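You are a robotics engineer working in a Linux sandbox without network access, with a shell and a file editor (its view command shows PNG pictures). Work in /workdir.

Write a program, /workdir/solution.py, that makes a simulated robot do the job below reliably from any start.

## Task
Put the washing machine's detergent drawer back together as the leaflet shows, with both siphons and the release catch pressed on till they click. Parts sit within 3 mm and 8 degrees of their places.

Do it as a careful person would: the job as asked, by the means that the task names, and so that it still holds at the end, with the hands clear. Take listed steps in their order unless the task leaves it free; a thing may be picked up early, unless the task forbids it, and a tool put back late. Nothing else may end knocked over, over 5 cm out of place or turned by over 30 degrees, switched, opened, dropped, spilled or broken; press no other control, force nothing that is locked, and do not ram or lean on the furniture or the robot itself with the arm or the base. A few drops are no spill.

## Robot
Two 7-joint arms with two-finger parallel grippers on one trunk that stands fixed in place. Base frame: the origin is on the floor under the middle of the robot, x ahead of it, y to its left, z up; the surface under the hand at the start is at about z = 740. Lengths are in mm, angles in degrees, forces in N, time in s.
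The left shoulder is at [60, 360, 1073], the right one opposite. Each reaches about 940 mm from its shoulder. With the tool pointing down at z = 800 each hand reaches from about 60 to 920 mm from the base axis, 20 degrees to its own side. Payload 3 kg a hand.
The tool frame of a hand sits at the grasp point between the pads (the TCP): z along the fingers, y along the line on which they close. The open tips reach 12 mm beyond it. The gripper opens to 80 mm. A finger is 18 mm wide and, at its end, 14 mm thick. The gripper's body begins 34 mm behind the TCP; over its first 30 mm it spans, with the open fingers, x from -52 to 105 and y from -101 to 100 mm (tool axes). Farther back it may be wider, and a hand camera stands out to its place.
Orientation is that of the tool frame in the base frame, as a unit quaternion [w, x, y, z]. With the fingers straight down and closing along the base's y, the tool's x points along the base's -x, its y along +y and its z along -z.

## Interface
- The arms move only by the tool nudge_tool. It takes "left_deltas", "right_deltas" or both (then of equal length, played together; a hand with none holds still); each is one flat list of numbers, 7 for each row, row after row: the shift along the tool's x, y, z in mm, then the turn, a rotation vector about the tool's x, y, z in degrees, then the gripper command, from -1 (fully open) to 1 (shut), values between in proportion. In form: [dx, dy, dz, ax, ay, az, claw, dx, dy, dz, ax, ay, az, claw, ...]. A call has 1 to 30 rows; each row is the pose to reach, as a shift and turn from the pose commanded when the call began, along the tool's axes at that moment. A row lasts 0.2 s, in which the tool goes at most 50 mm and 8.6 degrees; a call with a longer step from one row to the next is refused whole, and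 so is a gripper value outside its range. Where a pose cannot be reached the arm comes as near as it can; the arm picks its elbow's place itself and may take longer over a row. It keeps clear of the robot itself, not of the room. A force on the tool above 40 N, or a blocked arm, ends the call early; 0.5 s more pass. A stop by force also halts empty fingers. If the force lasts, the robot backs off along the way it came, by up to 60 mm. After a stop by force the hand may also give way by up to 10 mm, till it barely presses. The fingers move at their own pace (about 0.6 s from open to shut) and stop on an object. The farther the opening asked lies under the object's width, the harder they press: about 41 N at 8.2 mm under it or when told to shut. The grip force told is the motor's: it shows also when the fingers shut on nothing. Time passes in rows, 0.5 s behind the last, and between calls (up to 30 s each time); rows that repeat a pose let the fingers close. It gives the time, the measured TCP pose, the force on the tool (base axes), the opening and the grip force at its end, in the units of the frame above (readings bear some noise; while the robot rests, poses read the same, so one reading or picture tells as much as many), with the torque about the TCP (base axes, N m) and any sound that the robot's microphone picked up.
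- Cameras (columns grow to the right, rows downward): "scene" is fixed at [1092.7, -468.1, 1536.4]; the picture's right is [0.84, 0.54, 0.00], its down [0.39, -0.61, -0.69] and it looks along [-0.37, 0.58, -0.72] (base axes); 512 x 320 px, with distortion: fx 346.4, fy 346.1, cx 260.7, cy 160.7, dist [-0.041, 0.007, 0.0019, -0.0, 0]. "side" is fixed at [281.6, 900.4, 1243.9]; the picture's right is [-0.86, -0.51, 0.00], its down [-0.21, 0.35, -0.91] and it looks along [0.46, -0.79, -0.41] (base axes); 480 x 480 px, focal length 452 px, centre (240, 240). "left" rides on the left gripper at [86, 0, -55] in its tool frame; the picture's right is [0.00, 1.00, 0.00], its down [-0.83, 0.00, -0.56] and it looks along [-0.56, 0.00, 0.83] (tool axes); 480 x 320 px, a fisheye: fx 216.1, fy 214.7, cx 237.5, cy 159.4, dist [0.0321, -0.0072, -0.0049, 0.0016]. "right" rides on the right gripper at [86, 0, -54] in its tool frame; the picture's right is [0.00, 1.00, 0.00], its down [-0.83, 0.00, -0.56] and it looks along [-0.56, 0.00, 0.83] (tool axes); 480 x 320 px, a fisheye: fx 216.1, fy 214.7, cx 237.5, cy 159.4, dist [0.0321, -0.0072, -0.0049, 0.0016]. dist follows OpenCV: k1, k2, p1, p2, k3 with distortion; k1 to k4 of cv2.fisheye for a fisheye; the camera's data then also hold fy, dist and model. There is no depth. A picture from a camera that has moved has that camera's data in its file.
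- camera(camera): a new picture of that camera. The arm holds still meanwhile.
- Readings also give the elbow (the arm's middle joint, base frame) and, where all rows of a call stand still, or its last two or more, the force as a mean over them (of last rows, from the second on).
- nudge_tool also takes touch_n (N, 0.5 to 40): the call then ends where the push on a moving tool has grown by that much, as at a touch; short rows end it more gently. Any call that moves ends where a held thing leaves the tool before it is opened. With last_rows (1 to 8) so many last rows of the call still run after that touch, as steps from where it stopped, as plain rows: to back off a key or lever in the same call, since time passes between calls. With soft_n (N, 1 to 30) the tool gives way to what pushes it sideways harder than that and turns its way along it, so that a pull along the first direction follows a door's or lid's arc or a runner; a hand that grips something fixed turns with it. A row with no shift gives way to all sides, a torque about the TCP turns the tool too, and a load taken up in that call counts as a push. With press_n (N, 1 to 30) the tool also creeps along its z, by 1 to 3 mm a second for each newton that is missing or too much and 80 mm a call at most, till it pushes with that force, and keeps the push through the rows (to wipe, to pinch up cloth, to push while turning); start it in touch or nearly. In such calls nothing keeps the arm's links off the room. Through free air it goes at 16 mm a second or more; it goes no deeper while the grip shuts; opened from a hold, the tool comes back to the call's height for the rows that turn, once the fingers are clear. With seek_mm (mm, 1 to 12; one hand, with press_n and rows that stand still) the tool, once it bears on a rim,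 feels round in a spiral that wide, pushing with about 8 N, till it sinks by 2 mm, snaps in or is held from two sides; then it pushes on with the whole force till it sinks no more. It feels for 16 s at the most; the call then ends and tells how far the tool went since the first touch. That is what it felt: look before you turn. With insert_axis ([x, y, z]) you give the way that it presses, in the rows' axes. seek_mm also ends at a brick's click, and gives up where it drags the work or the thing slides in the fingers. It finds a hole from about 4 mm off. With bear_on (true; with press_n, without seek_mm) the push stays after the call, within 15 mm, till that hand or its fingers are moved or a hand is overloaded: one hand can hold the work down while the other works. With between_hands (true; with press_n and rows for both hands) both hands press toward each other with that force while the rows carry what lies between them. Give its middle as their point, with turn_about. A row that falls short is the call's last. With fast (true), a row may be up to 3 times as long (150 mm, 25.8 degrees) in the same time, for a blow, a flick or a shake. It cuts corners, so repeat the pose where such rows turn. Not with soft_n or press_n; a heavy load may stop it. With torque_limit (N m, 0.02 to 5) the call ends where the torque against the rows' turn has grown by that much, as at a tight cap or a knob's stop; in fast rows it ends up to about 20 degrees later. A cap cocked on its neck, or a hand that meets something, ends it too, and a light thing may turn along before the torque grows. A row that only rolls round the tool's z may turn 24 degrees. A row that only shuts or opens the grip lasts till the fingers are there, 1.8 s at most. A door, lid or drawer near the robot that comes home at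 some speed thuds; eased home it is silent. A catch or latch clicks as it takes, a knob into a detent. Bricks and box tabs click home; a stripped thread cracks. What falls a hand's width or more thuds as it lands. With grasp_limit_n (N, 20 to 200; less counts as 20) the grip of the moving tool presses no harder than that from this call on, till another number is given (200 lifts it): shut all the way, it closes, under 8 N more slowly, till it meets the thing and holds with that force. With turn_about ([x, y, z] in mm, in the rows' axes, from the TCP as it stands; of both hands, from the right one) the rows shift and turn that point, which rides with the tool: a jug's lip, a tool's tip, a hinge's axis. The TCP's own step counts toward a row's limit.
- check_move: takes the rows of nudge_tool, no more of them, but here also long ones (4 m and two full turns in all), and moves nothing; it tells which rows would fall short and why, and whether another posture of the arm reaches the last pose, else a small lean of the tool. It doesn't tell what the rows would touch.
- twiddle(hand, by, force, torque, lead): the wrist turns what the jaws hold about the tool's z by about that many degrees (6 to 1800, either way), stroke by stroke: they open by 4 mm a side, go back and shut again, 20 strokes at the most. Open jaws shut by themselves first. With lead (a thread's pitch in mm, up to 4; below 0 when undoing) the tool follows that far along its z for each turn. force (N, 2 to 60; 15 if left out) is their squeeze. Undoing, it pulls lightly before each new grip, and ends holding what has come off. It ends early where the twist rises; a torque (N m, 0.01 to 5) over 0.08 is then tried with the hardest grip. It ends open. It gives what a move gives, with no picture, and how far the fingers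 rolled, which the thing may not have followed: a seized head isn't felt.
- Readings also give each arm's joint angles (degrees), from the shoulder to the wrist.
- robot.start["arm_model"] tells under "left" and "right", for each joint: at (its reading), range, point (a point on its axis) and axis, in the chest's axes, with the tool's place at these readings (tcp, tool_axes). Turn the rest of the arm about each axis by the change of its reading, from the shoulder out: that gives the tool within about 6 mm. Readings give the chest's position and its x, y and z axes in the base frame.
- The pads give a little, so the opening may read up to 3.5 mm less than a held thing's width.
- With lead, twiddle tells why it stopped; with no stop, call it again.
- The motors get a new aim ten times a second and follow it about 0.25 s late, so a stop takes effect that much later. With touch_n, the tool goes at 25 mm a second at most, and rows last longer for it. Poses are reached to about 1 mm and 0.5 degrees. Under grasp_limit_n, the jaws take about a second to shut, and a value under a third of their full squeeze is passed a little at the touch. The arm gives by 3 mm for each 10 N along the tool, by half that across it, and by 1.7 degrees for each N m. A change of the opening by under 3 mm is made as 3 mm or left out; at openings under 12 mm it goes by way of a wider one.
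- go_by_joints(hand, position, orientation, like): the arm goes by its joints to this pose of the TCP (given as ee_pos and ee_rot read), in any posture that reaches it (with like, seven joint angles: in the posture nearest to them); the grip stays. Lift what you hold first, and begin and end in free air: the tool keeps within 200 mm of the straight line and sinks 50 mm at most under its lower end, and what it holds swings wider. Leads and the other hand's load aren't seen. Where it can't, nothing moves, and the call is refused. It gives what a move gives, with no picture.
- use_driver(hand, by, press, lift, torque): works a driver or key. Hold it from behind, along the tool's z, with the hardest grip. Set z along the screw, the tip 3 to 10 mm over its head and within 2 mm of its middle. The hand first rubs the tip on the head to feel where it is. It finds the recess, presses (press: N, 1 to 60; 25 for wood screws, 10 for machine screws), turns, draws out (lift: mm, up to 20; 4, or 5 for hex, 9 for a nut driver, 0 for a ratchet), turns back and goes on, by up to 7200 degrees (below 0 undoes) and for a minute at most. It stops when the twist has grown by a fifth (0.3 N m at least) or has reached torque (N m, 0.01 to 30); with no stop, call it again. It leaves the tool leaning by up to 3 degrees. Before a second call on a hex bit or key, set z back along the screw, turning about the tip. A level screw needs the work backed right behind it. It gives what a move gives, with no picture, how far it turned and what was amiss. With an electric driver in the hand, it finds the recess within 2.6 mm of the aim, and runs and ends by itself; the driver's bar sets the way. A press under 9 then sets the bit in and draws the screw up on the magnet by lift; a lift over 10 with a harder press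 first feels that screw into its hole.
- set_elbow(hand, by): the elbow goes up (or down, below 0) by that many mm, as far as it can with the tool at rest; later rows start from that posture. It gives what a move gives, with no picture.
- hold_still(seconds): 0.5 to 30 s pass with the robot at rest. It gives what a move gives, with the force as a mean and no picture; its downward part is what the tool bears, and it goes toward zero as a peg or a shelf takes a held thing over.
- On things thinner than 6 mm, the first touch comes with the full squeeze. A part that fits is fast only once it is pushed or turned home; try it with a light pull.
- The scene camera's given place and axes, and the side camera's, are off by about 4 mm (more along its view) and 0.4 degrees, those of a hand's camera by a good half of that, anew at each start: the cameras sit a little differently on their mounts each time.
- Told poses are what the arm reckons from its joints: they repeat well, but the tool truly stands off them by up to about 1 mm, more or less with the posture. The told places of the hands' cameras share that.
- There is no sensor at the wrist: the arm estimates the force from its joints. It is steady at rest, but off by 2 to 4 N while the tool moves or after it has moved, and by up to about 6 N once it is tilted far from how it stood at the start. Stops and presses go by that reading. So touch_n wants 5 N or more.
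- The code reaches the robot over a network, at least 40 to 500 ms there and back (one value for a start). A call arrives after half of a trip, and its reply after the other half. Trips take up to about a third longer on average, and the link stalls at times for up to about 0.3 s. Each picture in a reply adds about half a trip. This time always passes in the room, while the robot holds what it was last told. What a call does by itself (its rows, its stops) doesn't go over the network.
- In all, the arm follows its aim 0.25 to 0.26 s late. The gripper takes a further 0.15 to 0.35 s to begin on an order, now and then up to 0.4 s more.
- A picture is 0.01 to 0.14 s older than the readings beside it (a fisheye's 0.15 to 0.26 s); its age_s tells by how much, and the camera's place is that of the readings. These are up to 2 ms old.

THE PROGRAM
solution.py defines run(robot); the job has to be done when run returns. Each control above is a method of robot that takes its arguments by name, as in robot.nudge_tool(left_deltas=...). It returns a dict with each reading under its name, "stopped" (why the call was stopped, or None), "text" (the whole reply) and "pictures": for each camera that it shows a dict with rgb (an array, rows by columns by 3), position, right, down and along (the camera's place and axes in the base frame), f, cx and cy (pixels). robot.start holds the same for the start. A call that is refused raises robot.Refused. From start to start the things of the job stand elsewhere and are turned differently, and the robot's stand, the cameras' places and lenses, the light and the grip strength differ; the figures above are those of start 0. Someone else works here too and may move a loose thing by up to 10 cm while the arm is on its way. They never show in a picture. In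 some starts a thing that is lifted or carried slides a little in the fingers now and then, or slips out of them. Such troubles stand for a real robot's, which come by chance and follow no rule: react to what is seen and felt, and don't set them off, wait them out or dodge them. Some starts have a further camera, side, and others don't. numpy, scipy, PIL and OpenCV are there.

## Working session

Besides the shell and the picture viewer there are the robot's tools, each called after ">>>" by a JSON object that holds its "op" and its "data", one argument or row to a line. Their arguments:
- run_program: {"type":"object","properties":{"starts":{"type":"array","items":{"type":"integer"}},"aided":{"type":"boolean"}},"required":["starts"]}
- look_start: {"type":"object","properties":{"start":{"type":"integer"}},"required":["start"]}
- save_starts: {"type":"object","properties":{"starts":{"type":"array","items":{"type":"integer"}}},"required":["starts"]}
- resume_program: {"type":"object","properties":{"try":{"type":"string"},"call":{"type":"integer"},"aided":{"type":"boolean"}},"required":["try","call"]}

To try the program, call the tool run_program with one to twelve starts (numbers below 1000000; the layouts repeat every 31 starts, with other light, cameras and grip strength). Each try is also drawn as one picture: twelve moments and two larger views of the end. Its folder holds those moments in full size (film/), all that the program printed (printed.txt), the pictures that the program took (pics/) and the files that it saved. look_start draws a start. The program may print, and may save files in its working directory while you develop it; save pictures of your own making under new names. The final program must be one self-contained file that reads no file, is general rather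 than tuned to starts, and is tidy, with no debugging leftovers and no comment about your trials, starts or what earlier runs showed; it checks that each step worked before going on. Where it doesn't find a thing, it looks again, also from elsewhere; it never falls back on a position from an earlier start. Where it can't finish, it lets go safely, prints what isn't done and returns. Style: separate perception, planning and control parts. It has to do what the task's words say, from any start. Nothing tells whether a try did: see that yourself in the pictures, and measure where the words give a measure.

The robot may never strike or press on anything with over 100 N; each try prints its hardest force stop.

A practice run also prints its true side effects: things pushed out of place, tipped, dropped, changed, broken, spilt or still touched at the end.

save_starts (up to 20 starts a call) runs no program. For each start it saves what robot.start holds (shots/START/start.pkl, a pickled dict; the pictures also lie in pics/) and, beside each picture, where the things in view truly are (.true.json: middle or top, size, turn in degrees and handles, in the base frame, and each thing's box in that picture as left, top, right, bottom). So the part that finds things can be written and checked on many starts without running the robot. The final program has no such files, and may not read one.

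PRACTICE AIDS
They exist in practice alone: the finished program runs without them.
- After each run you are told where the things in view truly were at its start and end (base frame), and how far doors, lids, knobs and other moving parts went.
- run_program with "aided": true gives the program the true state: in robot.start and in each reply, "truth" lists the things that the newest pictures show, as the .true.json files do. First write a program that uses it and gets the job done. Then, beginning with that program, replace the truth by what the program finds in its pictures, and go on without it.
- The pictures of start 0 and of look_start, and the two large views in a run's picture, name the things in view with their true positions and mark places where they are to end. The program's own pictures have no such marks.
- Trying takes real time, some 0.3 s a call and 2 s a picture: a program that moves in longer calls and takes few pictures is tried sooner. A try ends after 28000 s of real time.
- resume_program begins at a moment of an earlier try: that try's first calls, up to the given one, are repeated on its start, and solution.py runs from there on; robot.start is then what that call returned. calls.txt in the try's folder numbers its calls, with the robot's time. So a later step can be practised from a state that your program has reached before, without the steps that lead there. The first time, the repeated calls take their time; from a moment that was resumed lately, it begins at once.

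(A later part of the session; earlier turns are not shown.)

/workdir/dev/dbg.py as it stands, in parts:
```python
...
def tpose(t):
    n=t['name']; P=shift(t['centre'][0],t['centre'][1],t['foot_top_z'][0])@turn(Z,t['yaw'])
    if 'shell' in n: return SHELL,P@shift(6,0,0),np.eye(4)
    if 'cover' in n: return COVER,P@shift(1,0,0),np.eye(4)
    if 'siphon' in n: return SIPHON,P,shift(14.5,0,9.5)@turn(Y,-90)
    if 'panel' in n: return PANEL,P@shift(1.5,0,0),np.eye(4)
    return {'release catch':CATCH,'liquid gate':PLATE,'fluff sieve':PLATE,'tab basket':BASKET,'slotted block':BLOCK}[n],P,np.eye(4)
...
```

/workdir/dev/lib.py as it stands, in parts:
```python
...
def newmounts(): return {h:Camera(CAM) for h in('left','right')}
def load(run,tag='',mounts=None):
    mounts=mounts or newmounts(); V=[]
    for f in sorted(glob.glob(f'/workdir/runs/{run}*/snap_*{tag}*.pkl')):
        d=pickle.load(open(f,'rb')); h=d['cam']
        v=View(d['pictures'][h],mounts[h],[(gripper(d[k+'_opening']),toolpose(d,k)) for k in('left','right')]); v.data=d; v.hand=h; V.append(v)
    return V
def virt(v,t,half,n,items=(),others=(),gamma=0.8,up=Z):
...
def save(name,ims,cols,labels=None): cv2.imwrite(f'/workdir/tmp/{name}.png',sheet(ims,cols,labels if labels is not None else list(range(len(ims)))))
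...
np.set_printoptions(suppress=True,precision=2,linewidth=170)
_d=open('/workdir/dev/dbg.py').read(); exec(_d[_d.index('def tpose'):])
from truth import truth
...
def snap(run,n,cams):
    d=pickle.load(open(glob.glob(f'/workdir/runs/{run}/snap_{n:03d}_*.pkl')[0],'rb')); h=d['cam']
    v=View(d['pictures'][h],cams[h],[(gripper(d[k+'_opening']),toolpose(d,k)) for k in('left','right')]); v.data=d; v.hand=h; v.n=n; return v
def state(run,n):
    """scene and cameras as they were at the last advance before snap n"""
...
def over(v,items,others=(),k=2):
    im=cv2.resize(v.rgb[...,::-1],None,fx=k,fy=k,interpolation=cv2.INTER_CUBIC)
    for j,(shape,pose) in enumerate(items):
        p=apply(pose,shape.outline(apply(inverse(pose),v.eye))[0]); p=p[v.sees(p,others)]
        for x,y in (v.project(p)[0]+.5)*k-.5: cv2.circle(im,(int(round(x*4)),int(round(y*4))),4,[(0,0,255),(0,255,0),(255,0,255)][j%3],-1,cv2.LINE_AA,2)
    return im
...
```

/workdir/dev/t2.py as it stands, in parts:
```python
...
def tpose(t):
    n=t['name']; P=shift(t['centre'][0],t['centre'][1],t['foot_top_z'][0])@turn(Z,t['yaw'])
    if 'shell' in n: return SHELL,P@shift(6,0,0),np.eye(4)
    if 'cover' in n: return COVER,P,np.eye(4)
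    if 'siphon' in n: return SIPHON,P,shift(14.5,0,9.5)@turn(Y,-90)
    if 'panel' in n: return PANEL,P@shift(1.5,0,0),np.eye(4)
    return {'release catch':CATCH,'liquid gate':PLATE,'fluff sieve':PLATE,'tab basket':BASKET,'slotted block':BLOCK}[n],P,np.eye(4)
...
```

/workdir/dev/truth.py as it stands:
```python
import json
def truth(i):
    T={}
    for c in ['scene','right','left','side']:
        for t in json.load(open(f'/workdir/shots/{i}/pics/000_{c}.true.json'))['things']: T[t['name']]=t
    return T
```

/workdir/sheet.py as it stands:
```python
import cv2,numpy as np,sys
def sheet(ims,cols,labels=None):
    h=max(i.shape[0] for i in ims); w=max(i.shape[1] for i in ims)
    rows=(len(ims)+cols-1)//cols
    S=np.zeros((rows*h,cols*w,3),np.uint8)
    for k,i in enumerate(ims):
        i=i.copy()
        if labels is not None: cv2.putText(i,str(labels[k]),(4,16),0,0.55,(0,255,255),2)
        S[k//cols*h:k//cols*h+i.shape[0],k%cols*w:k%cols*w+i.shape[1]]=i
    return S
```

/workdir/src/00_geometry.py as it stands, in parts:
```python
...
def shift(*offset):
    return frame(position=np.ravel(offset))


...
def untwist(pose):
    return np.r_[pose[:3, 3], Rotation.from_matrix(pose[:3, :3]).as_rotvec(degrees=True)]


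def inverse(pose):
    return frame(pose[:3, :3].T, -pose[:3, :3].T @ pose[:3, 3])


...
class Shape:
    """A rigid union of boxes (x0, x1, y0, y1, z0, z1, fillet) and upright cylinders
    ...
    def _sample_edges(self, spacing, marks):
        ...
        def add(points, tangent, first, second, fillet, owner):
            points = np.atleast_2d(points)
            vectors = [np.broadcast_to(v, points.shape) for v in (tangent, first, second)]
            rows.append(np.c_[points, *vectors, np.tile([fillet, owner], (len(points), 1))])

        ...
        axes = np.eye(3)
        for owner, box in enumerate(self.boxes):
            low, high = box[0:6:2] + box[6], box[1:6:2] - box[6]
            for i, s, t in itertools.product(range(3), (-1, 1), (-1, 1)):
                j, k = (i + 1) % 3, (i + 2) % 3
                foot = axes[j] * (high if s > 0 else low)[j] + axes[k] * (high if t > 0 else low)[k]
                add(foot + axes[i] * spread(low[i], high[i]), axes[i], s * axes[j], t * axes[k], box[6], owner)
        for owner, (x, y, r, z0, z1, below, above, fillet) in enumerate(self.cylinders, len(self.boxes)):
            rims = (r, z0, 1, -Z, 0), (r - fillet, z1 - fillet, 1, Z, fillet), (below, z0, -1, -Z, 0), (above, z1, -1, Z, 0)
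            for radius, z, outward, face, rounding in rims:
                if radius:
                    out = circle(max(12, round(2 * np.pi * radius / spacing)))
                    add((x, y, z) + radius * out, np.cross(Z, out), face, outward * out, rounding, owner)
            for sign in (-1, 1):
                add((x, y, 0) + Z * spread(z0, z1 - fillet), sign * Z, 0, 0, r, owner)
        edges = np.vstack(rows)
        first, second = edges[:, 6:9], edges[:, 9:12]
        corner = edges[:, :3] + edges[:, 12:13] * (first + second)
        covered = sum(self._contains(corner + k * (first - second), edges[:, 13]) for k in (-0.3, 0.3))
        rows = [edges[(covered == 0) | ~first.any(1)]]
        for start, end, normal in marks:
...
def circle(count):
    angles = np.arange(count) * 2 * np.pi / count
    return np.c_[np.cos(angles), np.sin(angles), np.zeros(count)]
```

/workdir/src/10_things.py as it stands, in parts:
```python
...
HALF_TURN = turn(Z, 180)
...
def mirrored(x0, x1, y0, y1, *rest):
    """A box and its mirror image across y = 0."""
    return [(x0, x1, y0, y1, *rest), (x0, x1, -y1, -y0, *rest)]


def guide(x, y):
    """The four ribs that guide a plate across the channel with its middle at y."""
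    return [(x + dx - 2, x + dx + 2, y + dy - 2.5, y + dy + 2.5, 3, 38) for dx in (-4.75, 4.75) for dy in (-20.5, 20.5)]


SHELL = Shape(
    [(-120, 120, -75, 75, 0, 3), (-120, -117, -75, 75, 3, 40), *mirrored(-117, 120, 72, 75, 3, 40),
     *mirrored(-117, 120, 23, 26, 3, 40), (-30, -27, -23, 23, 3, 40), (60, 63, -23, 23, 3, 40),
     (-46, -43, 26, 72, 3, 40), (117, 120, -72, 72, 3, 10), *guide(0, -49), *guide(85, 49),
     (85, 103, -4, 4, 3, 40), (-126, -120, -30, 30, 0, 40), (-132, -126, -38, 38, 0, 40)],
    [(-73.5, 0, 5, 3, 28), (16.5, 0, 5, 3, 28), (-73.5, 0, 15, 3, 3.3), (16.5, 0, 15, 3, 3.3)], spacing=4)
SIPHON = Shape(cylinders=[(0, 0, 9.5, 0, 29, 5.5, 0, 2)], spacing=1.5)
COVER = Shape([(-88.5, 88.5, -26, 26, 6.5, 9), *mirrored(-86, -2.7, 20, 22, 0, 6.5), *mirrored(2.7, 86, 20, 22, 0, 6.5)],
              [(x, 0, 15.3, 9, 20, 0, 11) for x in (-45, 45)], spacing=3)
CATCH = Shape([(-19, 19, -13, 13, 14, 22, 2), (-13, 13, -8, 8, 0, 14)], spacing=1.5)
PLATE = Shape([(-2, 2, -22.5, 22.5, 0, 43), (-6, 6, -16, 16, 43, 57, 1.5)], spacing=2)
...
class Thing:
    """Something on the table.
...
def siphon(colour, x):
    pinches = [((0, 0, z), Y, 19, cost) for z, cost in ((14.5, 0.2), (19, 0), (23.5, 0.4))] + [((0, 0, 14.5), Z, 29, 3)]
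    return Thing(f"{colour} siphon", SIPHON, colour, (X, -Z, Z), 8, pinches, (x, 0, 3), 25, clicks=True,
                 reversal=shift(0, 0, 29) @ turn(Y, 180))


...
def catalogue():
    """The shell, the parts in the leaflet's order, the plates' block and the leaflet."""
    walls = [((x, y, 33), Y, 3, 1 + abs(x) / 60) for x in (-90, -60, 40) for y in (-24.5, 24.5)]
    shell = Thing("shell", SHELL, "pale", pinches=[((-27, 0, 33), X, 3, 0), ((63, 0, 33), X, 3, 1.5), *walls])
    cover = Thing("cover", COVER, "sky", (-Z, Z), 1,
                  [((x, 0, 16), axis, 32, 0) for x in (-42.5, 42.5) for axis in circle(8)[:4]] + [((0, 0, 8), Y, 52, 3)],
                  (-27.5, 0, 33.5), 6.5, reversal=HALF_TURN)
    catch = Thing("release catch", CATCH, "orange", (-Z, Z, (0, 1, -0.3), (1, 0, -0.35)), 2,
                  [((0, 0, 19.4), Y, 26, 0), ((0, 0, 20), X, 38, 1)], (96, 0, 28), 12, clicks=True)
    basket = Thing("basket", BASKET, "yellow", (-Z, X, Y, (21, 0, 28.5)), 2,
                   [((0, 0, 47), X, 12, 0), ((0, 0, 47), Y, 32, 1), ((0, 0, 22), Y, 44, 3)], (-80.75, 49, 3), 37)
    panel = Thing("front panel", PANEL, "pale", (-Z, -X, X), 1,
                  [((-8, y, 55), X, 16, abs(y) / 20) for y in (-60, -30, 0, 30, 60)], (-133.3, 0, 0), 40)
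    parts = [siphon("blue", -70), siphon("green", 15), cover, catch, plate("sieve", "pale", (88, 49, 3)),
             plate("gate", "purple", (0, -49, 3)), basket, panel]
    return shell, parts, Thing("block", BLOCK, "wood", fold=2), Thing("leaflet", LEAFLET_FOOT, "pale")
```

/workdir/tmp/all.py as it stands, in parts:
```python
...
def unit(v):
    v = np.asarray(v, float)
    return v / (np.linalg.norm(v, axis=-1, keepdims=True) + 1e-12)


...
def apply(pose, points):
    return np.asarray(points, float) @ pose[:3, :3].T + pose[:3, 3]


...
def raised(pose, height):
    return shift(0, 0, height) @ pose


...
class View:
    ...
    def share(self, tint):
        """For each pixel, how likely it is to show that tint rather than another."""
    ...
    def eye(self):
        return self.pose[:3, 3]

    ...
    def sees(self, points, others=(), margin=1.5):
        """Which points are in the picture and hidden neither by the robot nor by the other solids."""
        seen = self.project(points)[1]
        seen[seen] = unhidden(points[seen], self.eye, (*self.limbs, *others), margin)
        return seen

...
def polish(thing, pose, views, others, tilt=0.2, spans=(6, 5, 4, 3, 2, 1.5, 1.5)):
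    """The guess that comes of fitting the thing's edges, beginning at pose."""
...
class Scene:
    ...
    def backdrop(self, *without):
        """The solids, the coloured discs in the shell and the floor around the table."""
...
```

```bash
cd /workdir && python - <<'E'
s=open('src/10_things.py').read()
a=s.index('COVER = Shape('); b=s.index('CATCH = Shape')
s=s[:a]+'''COVER = Shape([(-88.5, 88.5, -26, 26, 7, 9), *mirrored(-86, -2.7, 20, 22, 0, 7), *mirrored(2.7, 86, 20, 22, 0, 7)],
              [(x, 0, 15.5, 9, 20, 0, 11.5) for x in (-45, 45)], spacing=3)
'''+s[b:]
s=s.replace('''(-73.5, 0, 15, 3, 3.3), (16.5, 0, 15, 3, 3.3)]''','''(-73.5, 0, 15, 3, 4), (16.5, 0, 15, 3, 4)]''')
s=s.replace('''    return [(x + dx - 2, x + dx + 2, y + dy - 2.5, y + dy + 2.5, 3, 38) for dx in (-4.75, 4.75) for dy in (-20.5, 20.5)]''','''    return [(x + dx - 1.9, x + dx + 1.9, y + dy - 2.5, y + dy + 2.5, 3, 38.5) for dx in (-4.7, 4.7) for dy in (-20.5, 20.5)]''')
s=s.replace('''    walls = [((x, y, 33), Y, 3, 1 + abs(x) / 60) for x in (-90, -60, 40) for y in (-24.5, 24.5)]
    shell = Thing("shell", SHELL, "pale", pinches=[((-27, 0, 33), X, 3, 0), ((63, 0, 33), X, 3, 1.5), *walls])
    cover = Thing("cover", COVER, "sky", (-Z, Z), 1,
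                  [((x, 0, 16), axis, 32, 0) for x in (-42.5, 42.5) for axis in circle(8)[:4]] + [((0, 0, 8), Y, 52, 3)],
                  (-27.5, 0, 33.5), 6.5, reversal=HALF_TURN)''','''    walls = [((x, y, 33), Y, 3, 1 + abs(x) / 60) for x in (-95, -58, 40) for y in (-24.5, 24.5)]
    shell = Thing("shell", SHELL, "pale", pinches=[((-28.5, 0, 33), X, 3, 0), ((61.5, 0, 33), X, 3, 1.5), *walls])
    cover = Thing("cover", COVER, "sky", (-Z, Z), 2,
                  [((45, 0, 16), axis, 31, 0) for axis in circle(8)[:4]] + [((0, 0, 8), Y, 52, 3)], (-28.5, 0, 33), 7)''')
s=s.replace('(96, 0, 28), 12','(94, 0, 28), 12').replace('(-80.75, 49, 3)','(-81.5, 49, 3)').replace('siphon("blue", -70), siphon("green", 15)','siphon("blue", -73.5), siphon("green", 16.5)').replace('(88, 49, 3)','(85, 49, 3)')
s=s.replace('pinches, (x, 0, 3), 25,','pinches, (x, 0, 4), 24,')
open('src/10_things.py','w').write(s)
s=open('src/00_geometry.py').read()
s=s.replace('''                    add((x, y, z) + radius * out, np.cross(Z, out), face, outward * out, rounding, owner)''','''                    add((x, y, z) + radius * out, np.cross(Z, out), face, out if outer else face, rounding, owner)''')
s=s.replace('''            rims = (r, z0, 1, -Z, 0), (r - fillet, z1 - fillet, 1, Z, fillet), (below, z0, -1, -Z, 0), (above, z1, -1, Z, 0)
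            for radius, z, outward, face, rounding in rims:''','''            rims = (r, z0, 1, -Z, 0), (r - fillet, z1 - fillet, 1, Z, fillet), (below, z0, 0, -Z, 0), (above, z1, 0, Z, 0)
            for radius, z, outer, face, rounding in rims:''')
open('src/00_geometry.py','w').write(s)
s=open('dev/dbg.py').read()
s=s.replace("return COVER,P@shift(1,0,0),np.eye(4)","return COVER,P,np.eye(4)")
open('dev/dbg.py','w').write(s)
E
cat > dev/t14.py <<'E'
exec(open('/workdir/dev/lib.py').read())
run='012_start34'; sc,cams=state(run,39); ims=[]; th=sc.by['blue siphon']
for n in (39,40,41):
    v=snap(run,n,cams); ims.append(over(v,[(SIPHON,th.pose)])[:,160:800])
    g=polish(th,th.pose,[v],sc.backdrop(th)); print(g.edges,g.contrast,untwist(inverse(th.pose)@g.pose))
    ims.append(cv2.cvtColor(cv2.resize(v.share('blue'),None,fx=2,fy=2),cv2.COLOR_GRAY2BGR)[:,160:800])
save('a',ims[::2]+ims[1::2],3)
E
python dev/t14.py
```

```text
Traceback (most recent call last):
  File "/workdir/dev/t14.py", line 4, in <module>
    v=snap(run,n,cams); ims.append(over(v,[(SIPHON,th.pose)])[:,160:800])
                                   ~~~~^^^^^^^^^^^^^^^^^^^^^^
  File "<string>", line 83, in over
  File "/workdir/tmp/all.py", line 51, in inverse
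    return frame(pose[:3, :3].T, -pose[:3, :3].T @ pose[:3, 3])
                 ~~~~^^^^^^^^
TypeError: 'NoneType' object is not subscriptable
```

```bash
cd /workdir && sed -i "s/th=sc.by\['blue siphon'\]/th=sc.by['blue siphon']; sc.locate(th,[snap(run,n,cams) for n in (37,38)])/" dev/t14.py && python dev/t14.py
```

```text
0.7474745400648676 0.5456867255736086 [ 0.1  -0.71  2.12 -0.54 -0.03  0.  ]
0.5360516013450076 0.5840449404496635 [-0.01  1.12 -3.04 -1.14 -0.01  0.  ]
0.5072911867217391 0.0 [ 0.32 -0.26 -2.96 -2.15 -0.04  0.  ]
```

View /workdir/tmp/a.png

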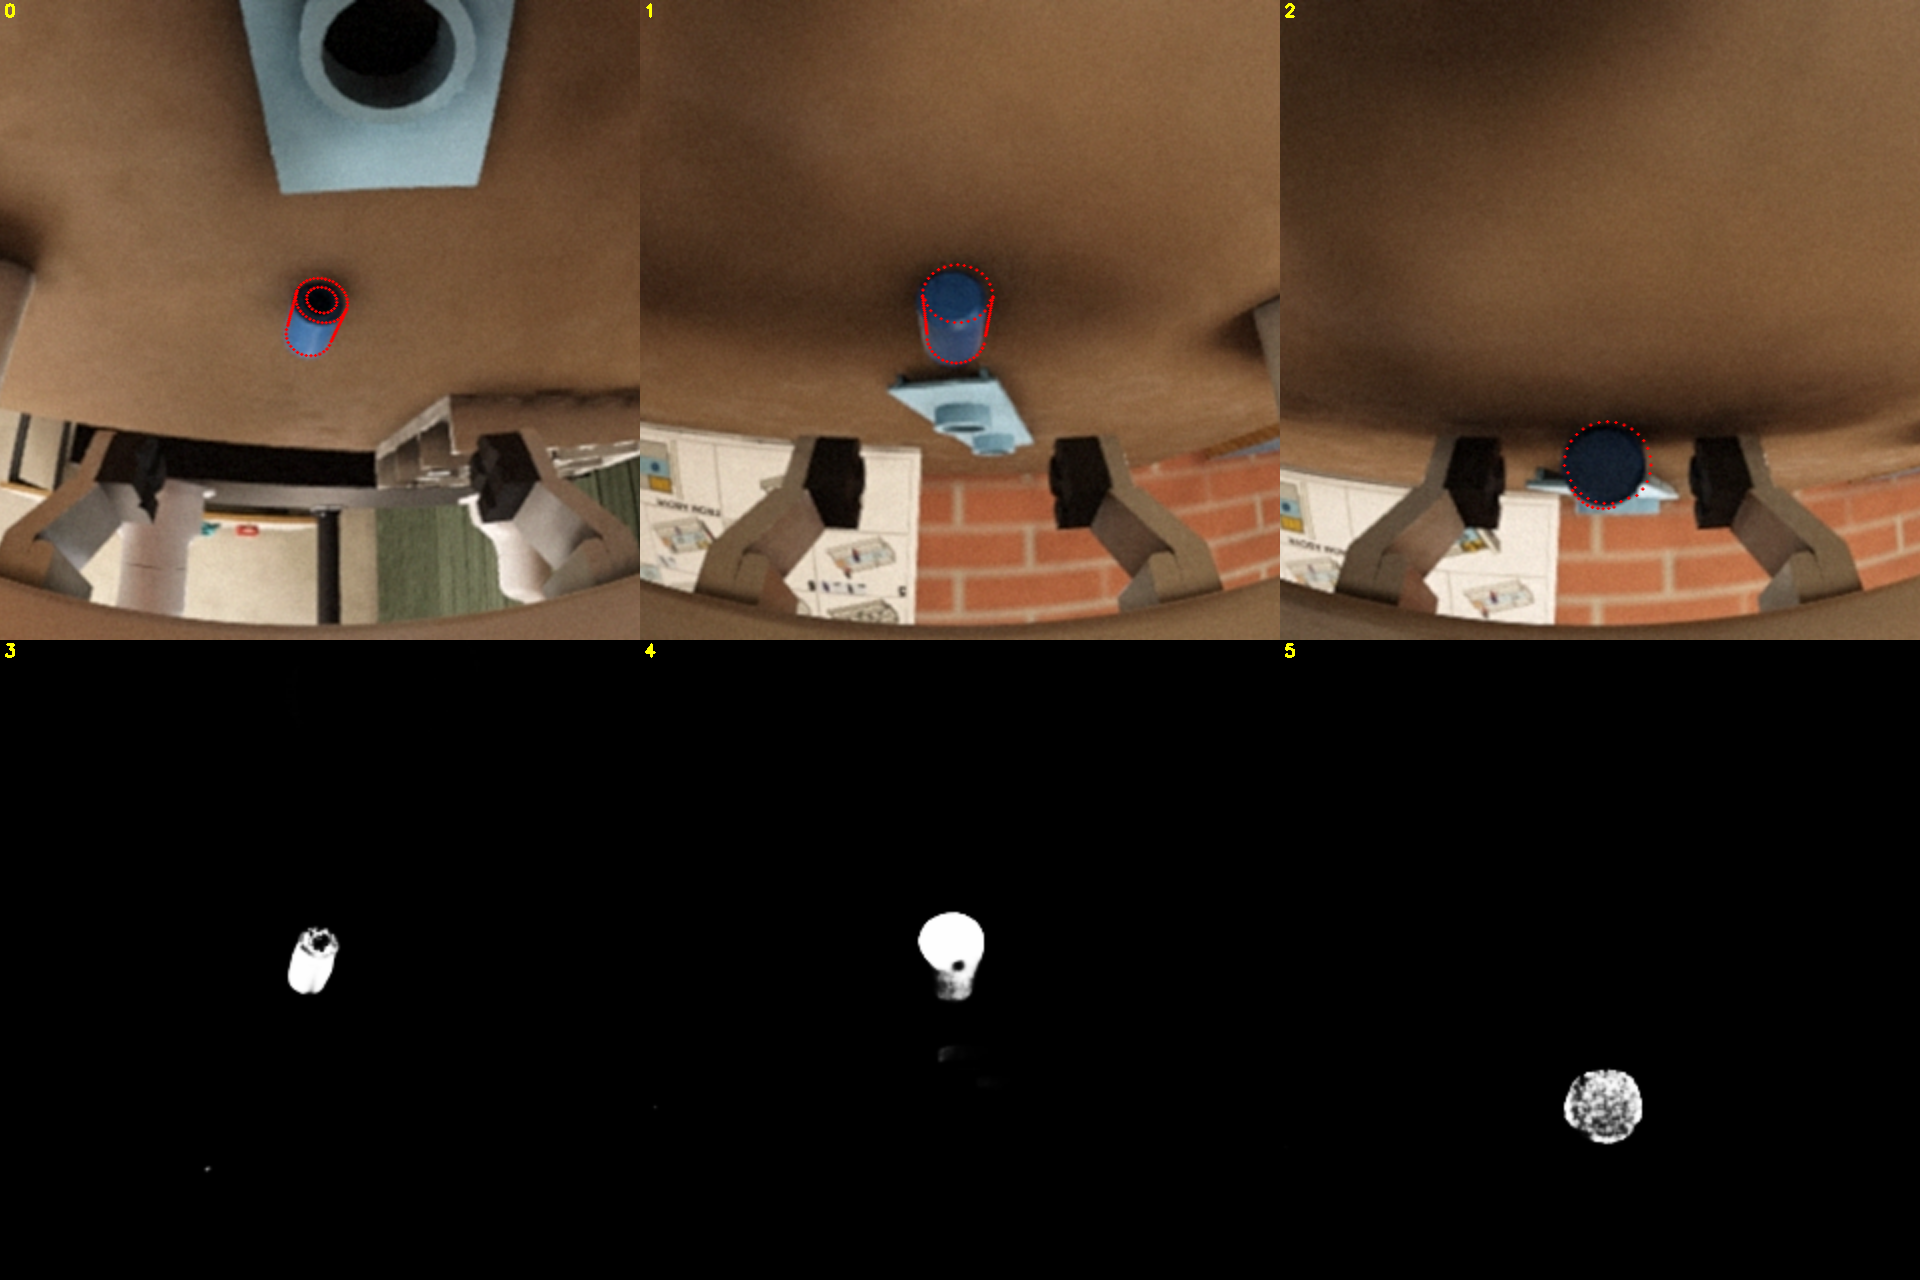

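```bash
cd /workdir && grep -n "SETBACK\|^== " runs/012_start36/log.txt | cut -c1-100 | sed -n 1,200p | awk '{print}' | tail -42 | head -16; L=$(grep -n "no clear way" runs/012_start36/log.txt | head -1 | cut -d: -f1); sed -n "$((L-16)),$((L+3))p" runs/012_start36/log.txt | cut -c1-200; echo; grep -v "^  \[" runs/012_start51/log.txt | cut -c1-190 | sed -n '22,200p' | grep -A40 "advance (blue" | head -40
```

```text
86:== inspect (blue siphon)
91:== pick (blue siphon)
93:!! SETBACK there is no clear way for the left hand
94:== advance (blue siphon)
95:== pick (blue siphon)
97:!! SETBACK there is no clear way for the left hand
98:== advance (blue siphon)
99:== pick (blue siphon)
101:!! SETBACK there is no clear way for the left hand
102:== advance (blue siphon)
103:== pick (blue siphon)
105:!! SETBACK there is no clear way for the left hand
106:== advance (blue siphon)
107:== pick (blue siphon)
109:!! SETBACK there is no clear way for the left hand
110:== advance (blue siphon)
-- gauge (Hold(right shell w3) (v15) False) -> True (((0.42 633 [ 0.39  0.01 -0.08 -0.11  1.05 -0.13] [0.07 0.15 0.07 0.06 0.11 0.07])))  [539.6 -0.7 743.0 y-44.9 t1.1] err [-0.45  2.88 -2.02] tilt 0 
  [42] t=110.0 nudge r n=4  [521.2, 20.0, 779.3] F [-0.9, 1.0, -1.6] o 2.7 q [63, 38, -22, 115, 27, 31, -23]
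  [43] t=111.6 nudge r n=4  [521.4, 20.1, 775.4] F [-0.7, 1.3, 4.2] o 2.7 q [62, 39, -22, 114, 27, 32, -23]
  [44] t=112.6 nudge r n=1  [521.3, 20.0, 775.8] F [-0.7, 1.5, 1.8] o 2.7 q [62, 39, -22, 114, 27, 31, -23]
  [45] t=114.5 nudge r n=3  [521.2, 20.0, 774.9] F [-1.3, 1.2, 0.6] o 11.8 q [62, 39, -22, 115, 27, 30, -23]
  [46] t=116.3 nudge r n=5  [521.4, 19.6, 819.8] F [0.2, 4.1, -0.4] o 11.8 q [64, 33, -25, 116, 23, 34, -21]
  [47] snap 16 right
-- track (shell (v16)) -> True (<24531 c0.76 e0.38>)  [539.8 0.2 738.2 y-45.3 t0.5] err [ 0.66  3.65 -1.85] tilt 0 0.1s
== advance (blue siphon)
== inspect (blue siphon)
  [48] t=121.8 nudge r n=16  [399.2, -429.7, 1040.5] F [0.5, 2.7, 0.3] o 79.4 q [33, -46, -42, 155, -32, 66, 15]
  [49] t=126.4 nudge l n=17  [786.0, 111.8, 819.8] F [0.9, 2.1, -0.6] o 80.0 q [157, -68, -128, 86, -72, 33, 24]
  [50] snap 17 left
-- track (blue siphon (v17)) -> True (<369 c0.72 e0.77>) ((1 0.85 162 0.64)) [815.9 94.9 748.2 y-31.0 t90.0] err [ 0.53 -0.21 -0.82] tilt 90 0.1s
== pick (blue siphon)
-- choose_grasp (blue siphon) -> (Hold(left blue siphon w19) [815.9 94.9 748.2 y-31.0 t90.0])    2.7s
!! SETBACK there is no clear way for the left hand
== advance (blue siphon)
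== pick (blue siphon)
-- choose_grasp (blue siphon) -> (Hold(left blue siphon w19) [815.9 94.9 748.2 y-31.0 t90.0])    2.6s

== advance (blue siphon)
== inspect (blue siphon)
-- track (blue siphon (v18)) -> True (<240 c0.60 e0.58>) ((1 0.84 160 0.29)) [823.2 -147.4 748.7 y2.8 t90.0] err [ 2.66  1.38 -0.3 ] tilt 90 0.1s
== pick (blue siphon)
-- choose_grasp (blue siphon) -> (Hold(right blue siphon w19) [823.2 -147.4 748.7 y2.8 t90.0])    2.5s
-- track (blue siphon (v19)) -> True (<468 c0.74 e0.64>) ((1 0.66 119 0.18)) [822.4 -147.7 748.6 y-169.4 t90.0] err [ 1.86  1.33 -0.38] tilt 90 0.1s
-- track (blue siphon (v20)) -> True (<-85 c0.35 e0.47>) ((1 0.87 91 0.21)) [823.4 -147.5 748.4 y-172.9 t90.0] err [ 2.88  1.56 -0.62] tilt 90 0.1s
-- choose_place (Hold(right blue siphon w19)) -> ([707.2 -152.6 749.5 y120.0 t90.0] False)    1.9s
== put_down ([707.2 -152.6 749.5 y120.0 t90.0])
-- gauge (Hold(right blue siphon w19) (v21) False) -> True (((0.52 77 [-0.61  0.96  1.19 -0.08 -0.42  0.02] [0.57 0.16 0.47 0.6  0.63 0.5 ])))  [705.7 -151.8 765.9 y138.6 t89.6] err [-3.46  
-- track (blue siphon (v22)) -> True (<100 c0.47 e0.39>) ((1 0.63 117 0.20)) [706.9 -159.9 749.5 y117.9 t90.0] err [-0.13 -2.14  0.52] tilt 88 0.1s
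== advance (blue siphon)
== pick (blue siphon)
-- choose_grasp (blue siphon) -> (Hold(left blue siphon w19) [706.9 -159.9 749.5 y117.9 t90.0])    5.1s
-- track (blue siphon (v23)) -> True (<544 c0.72 e0.57>) ((-1 0.85 105 0.56)) [706.5 -156.4 749.5 y119.0 t90.0] err [-0.71  1.19  0.46] tilt 88 0.1s
-- track (blue siphon (v24)) -> False (<0 c0.00 e0.13>)  [706.5 -156.4 749.5 y119.0 t90.0] err [-0.71  1.19  0.46] tilt 88 0.1s
!! SETBACK the blue siphon is not where it was
== advance (blue siphon)
== find (blue siphon)
-- locate (blue siphon (v25 v26) 160) -> True (<150 c0.55 e0.61>)  [705.9 -156.9 749.2 y116.6 t90.0] err [-1.11  0.79  0.15] tilt 88 0.4s
== inspect (blue siphon)
-- track (blue siphon (v27)) -> True (<-11 c0.39 e0.61>) ((1 0.69 160 0.27)) [705.2 -156.2 749.0 y-58.7 t90.0] err [-2.08  1.32  0.03] tilt 88 0.1s
== pick (blue siphon)
-- choose_grasp (blue siphon) -> (Hold(left blue siphon w19) [705.2 -156.2 749.0 y-58.7 t90.0])    5.1s
-- track (blue siphon (v28)) -> True (<613 c0.77 e0.56>) ((-1 0.86 109 0.60)) [706.8 -156.5 749.1 y-59.6 t90.0] err [-0.3  1.1  0.1] tilt 88 0.1s
-- track (blue siphon (v29)) -> False (<0 c0.00 e0.17>)  [706.8 -156.5 749.1 y-59.6 t90.0] err [-0.3  1.1  0.1] tilt 88 0.1s
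!! SETBACK the blue siphon is not where it was
== advance (blue siphon)
== find (blue siphon)
-- locate (blue siphon (v30 v31) 160) -> True (<132 c0.53 e0.63>)  [691.7 -132.1 749.3 y-56.8 t90.0] err [-0.95  0.4   0.32] tilt 88 0.4s
== inspect (blue siphon)
-- track (blue siphon (v32)) -> True (<22 c0.41 e0.48>) ((-1 0.69 159 0.14)) [706.4 -157.8 749.2 y125.1 t90.0] err [-1.15 -0.45  0.17] tilt 88 0.1s
-- track (blue siphon (v33)) -> True (<447 c0.74 e0.62>) ((-1 0.66 159 0.43)) [692.7 -131.0 749.1 y-55.6 t90.0] err [-0.01  1.48  0.14] tilt 88 0.1s
-- track (blue siphon (v34)) -> True (<-25 c0.34 e0.59>) ((-1 0.85 256 0.18)) [692.0 -132.8 749.0 y-55.7 t90.0] err [-0.53 -0.22 -0.01] tilt 88 0.1s
== pick (blue siphon)
-- choose_grasp (blue siphon) -> (Hold(right blue siphon w19) [692.0 -132.8 749.0 y-55.7 t90.0])    5.2s
-- track (blue siphon (v35)) -> True (<141 c0.51 e0.46>) ((-1 0.57 128 0.14)) [706.3 -158.6 748.9 y121.5 t90.1] err [-0.83 -0.98 -0.15] tilt 88 0.1s
!! SETBACK the blue siphon lies otherwise than it seemed
== advance (blue siphon)
== inspect (blue siphon)
```

```bash
cd /workdir && for s in 36 51; do grep "nudge" runs/012_start$s/log.txt | grep -v "n=[1-6] " | sed 's/F \[[^]]*\]//' | cut -c1-110 | head -34; echo; done; python - <<'E'
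import pickle
d=pickle.load(open('shots/0/start.pkl','rb')); print(d['arm_model']['left']['range'])
E
```

```text
  [1] t=4.2 nudge r n=10  [399.5, -430.3, 1039.8]  o 80.0 q [-1, -35, -10, 156, -7, 59, -6]
  [2] t=7.1 nudge l n=10  [399.9, 429.7, 1039.9]  o 80.0 q [-5, -35, -7, 156, -4, 58, -8]
  [4] t=11.0 nudge l n=13  [700.1, 379.6, 1009.4]  o 80.0 q [4, 19, -6, 102, 3, 59, -69]
  [6] t=14.9 nudge l n=13  [730.5, 229.9, 1009.8]  o 80.0 q [20, 27, -10, 90, 5, 63, 8]
  [8] t=18.7 nudge l n=13  [690.3, 79.6, 1009.9]  o 80.0 q [37, 29, -16, 88, 8, 64, 84]
  [10] t=22.5 nudge l n=13  [480.0, 100.5, 1010.2]  o 80.0 q [40, -5, -8, 134, -1, 51, 32]
  [12] t=26.2 nudge l n=12  [399.9, 430.6, 1040.6]  o 80.0 q [20, -39, -30, 155, -21, 62, 6]
  [14] t=30.1 nudge r n=13  [699.8, -379.4, 1010.5]  o 80.0 q [8, 19, -11, 102, 4, 59, -69]
  [16] t=34.0 nudge r n=13  [729.7, -229.4, 1010.6]  o 80.0 q [23, 27, -14, 91, 7, 63, 7]
  [18] t=37.9 nudge r n=13  [689.8, -79.9, 1010.4]  o 80.0 q [42, 30, -22, 88, 12, 64, 82]
  [20] t=41.7 nudge r n=13  [480.2, -100.0, 1010.0]  o 80.0 q [46, -5, -14, 134, -2, 51, 33]
  [22] t=45.3 nudge r n=12  [399.8, -430.1, 1039.2]  o 80.0 q [23, -41, -33, 155, -24, 62, 8]
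  [23] t=63.7 nudge r n=17  [592.4, 28.9, 820.6]  o 31.5 q [51, 40, -16, 101, 15, 41, -48]
  [25] t=68.4 nudge r n=17  [399.8, -430.1, 1039.8]  o 79.8 q [25, -42, -36, 155, -25, 63, 9]
  [26] t=74.0 nudge l n=23  [664.4, 72.8, 935.7]  o 80.0 q [44, 31, -22, 98, 13, 54, -118]
  [28] t=80.3 nudge l n=25  [542.3, 6.2, 935.7]  o 80.0 q [83, 27, -50, 115, 27, 50, 34]
  [30] t=86.6 nudge l n=15  [399.3, 430.3, 1039.5]  o 80.0 q [46, -56, -52, 153, -43, 74, 25]
  [31] t=90.7 nudge r n=16  [642.0, -20.7, 818.7]  o 31.5 q [48, 43, -21, 97, 20, 44, -56]
  [34] t=95.6 nudge r n=10 {'touch_n': 12} [638.6, -18.8, 775.0]  o 31.5 q [47, 48, -18, 96, 21, 39, -57]
  [40] t=107.8 nudge r n=24  [521.5, 19.6, 780.0]  o 2.7 q [63, 38, -22, 114, 26, 32, -23]
  [48] t=121.8 nudge r n=16  [399.2, -429.7, 1040.5]  o 79.4 q [33, -46, -42, 155, -32, 66, 15]
  [49] t=126.4 nudge l n=17  [786.0, 111.8, 819.8]  o 80.0 q [157, -68, -128, 86, -72, 33, 24]

  [1] t=4.3 nudge r n=10  [399.7, -429.8, 1039.7]  o 79.9 q [-3, -35, -8, 156, -5, 58, -7]
  [2] t=7.3 nudge l n=11  [399.7, 429.9, 1040.3]  o 79.9 q [2, -35, -14, 156, -9, 59, -4]
  [4] t=11.4 nudge l n=13  [700.5, 379.4, 1009.9]  o 79.9 q [11, 20, -15, 102, 6, 59, -71]
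  [6] t=15.4 nudge l n=13  [730.1, 230.6, 1010.0]  o 79.9 q [28, 28, -21, 90, 11, 63, 5]
  [8] t=19.4 nudge l n=13  [690.4, 79.5, 1009.8]  o 79.9 q [45, 30, -26, 88, 14, 65, 81]
  [10] t=23.4 nudge l n=13  [480.2, 99.9, 1010.2]  o 79.9 q [51, -5, -19, 134, -2, 51, 33]
  [12] t=27.2 nudge l n=12  [399.3, 429.9, 1039.3]  o 79.9 q [28, -43, -38, 155, -28, 64, 11]
  [14] t=31.2 nudge r n=13  [699.8, -380.3, 1010.2]  o 79.9 q [5, 19, -8, 102, 3, 59, -69]
  [16] t=35.2 nudge r n=13  [730.0, -229.8, 1009.8]  o 79.9 q [21, 27, -12, 91, 6, 63, 8]
  [18] t=39.2 nudge r n=13  [690.7, -79.9, 1010.0]  o 79.9 q [40, 29, -20, 88, 10, 64, 83]
  [20] t=43.3 nudge r n=13  [479.4, -100.3, 1010.0]  o 79.9 q [43, -5, -12, 134, -1, 51, 32]
  [22] t=47.1 nudge r n=12  [399.3, -430.6, 1040.3]  o 79.9 q [21, -40, -31, 155, -22, 62, 7]
  [23] t=66.7 nudge r n=23  [673.7, -128.9, 839.3]  o 31.7 q [39, 38, -20, 102, 18, 43, -147]
  [27] t=73.5 nudge r n=9 {'touch_n': 12} [695.3, -100.6, 773.5]  o 31.7 q [35, 49, -14, 92, 18, 40, -159]
  [29] t=78.1 nudge r n=15  [697.5, -151.1, 938.3]  o 79.5 q [49, 35, -36, 97, 24, 56, -86]
  [31] t=83.6 nudge r n=20  [637.8, -43.9, 937.6]  o 79.5 q [75, 43, -56, 98, 40, 62, 35]
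  [33] t=89.4 nudge r n=8  [702.2, -106.9, 821.4]  o 31.4 q [57, 55, -44, 90, 45, 54, 9]
  [36] t=94.6 nudge r n=10 {'touch_n': 12} [705.8, -104.3, 776.3]  o 31.4 q [55, 60, -42, 87, 47, 53, 8]
  [40] t=106.0 nudge r n=30  [509.3, -5.0, 813.0]  o 2.6 q [81, 38, -42, 119, 41, 40, -7]
  [49] t=121.0 nudge r n=12  [787.9, -148.0, 822.7]  o 79.9 q [52, 59, -39, 90, 53, 23, -12]
  [51] t=126.4 nudge r n=7  [836.4, -147.6, 799.7]  o 46.9 q [38, 72, -39, 58, 43, 52, -3]
  [54] t=131.6 nudge r n=10 {'touch_n': 12} [836.3, -146.9, 754.6]  o 46.9 q [36, 77, -37, 54, 43, 50, -3]
  [57] t=142.0 nudge r n=26  [700.6, -140.9, 773.5]  o 18.2 q [33, 50, -18, 91, 33, 47, -123]
  [64] t=160.7 nudge r n=21  [399.8, -430.6, 1040.2]  o 79.9 q [24, -41, -34, 155, -24, 63, 8]
  [65] t=165.6 nudge l n=20  [693.4, -136.0, 802.3]  o 46.9 q [42, 58, -5, 77, 42, 22, -56]
  [68] t=170.8 nudge l n=10 {'touch_n': 12} [692.7, -132.4, 757.1]  o 46.9 q [41, 64, -3, 74, 42, 18, -57]
  [70] t=176.9 nudge l n=23  [399.1, 430.4, 1037.9]  o 79.9 q [30, -44, -40, 155, -29, 65, 12]
  [71] t=181.7 nudge r n=19  [717.0, -212.7, 938.0]  o 79.9 q [40, 34, -32, 96, 21, 56, -104]
  [73] t=187.2 nudge r n=20  [630.8, -125.0, 937.7]  o 79.9 q [72, 33, -55, 110, 33, 54, 16]
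  [76] t=195.5 nudge r n=23  [713.5, -170.9, 831.8]  o 79.9 q [28, 44, -18, 90, 32, 55, -126]
  [78] t=206.4 nudge r n=21  [398.7, -429.2, 1040.1]  o 79.9 q [18, -39, -29, 156, -20, 61, 5]
  [79] t=211.3 nudge l n=20  [691.5, -132.3, 801.8]  o 46.9 q [45, 58, -8, 78, 46, 21, -58]
  [82] t=216.4 nudge l n=10 {'touch_n': 12} [693.6, -132.8, 756.5]  o 46.9 q [43, 64, -5, 73, 46, 20, -59]
  [84] t=222.4 nudge l n=23  [400.3, 430.8, 1038.4]  o 79.9 q [32, -45, -41, 155, -30, 65, 14]

[[-164.0, 164.0], [-99.0, 99.0], [-164.0, 164.0], [6.0, 174.0], [-164.0, 164.0], [-33.0, 179.0], [-209.0, 119.0]]
```

```bash
cd /workdir && cat > dev/t23.py <<'E'
exec(open('/workdir/dev/lib.py').read())
out=[]
def add(v,T,name):
    t=T.get(name)
    if t is None or abs(t['tilt']-90)>5: return
    P=tpose(t)[1]@tpose(t)[2]; P=shift(np.array(t['centre'])-apply(P,SIPHON.middle))@P; P=raised(P,749.5-apply(P,SIPHON.middle)[2])
    m=apply(P,SIPHON.middle); d=np.linalg.norm(v.eye-m); f=unit(v.eye-m)@P[:3,2]
    if d<290 and abs(f)>0.4 and v.sees(apply(P,SIPHON.corners)).mean()>0.9: out.append((v,P,name,d,f))
for run in ('012_start34','012_start36','012_start51','008_start30'):
    n0=10 if '012' in run else 0
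    cams=state(run,10)[1] if '012' in run else newmounts(); k=0
    for f in sorted(glob.glob(f'runs/{run}/snap*'))[n0:]:
        v=snap(run,int(f.split('snap_')[1][:3]),cams); v.run=run; T={t['name']:t for t in v.data.get('truth',[])}
        if run=='012_start34' and v.n>43: break
        if run=='012_start51' and v.n>60: break
        for name in ('blue siphon','green siphon'): add(v,T,name)
T=truth(30)
for v in load('007_start30','siphon'):
    v.run='7'; v.n=0
    for name in ('blue siphon','green siphon'): add(v,T,name)
print(len(out)); pickle.dump([(dict(v.data),v.hand,v.mount.delta,list(v.camera.table_tints),P,name,v.run,v.n) for v,P,name,d,f in out],open('tmp/bores.pkl','wb'))
save('a',[virt(v,apply(P,SIPHON.middle),22,150,gamma=0.6) for v,P,name,d,f in out][:70],10,[f'{i} {d:.0f} {f:.2f}' for i,(v,P,name,d,f) in enumerate(out)][:70])
E
python dev/t23.py
```

```text
37
```

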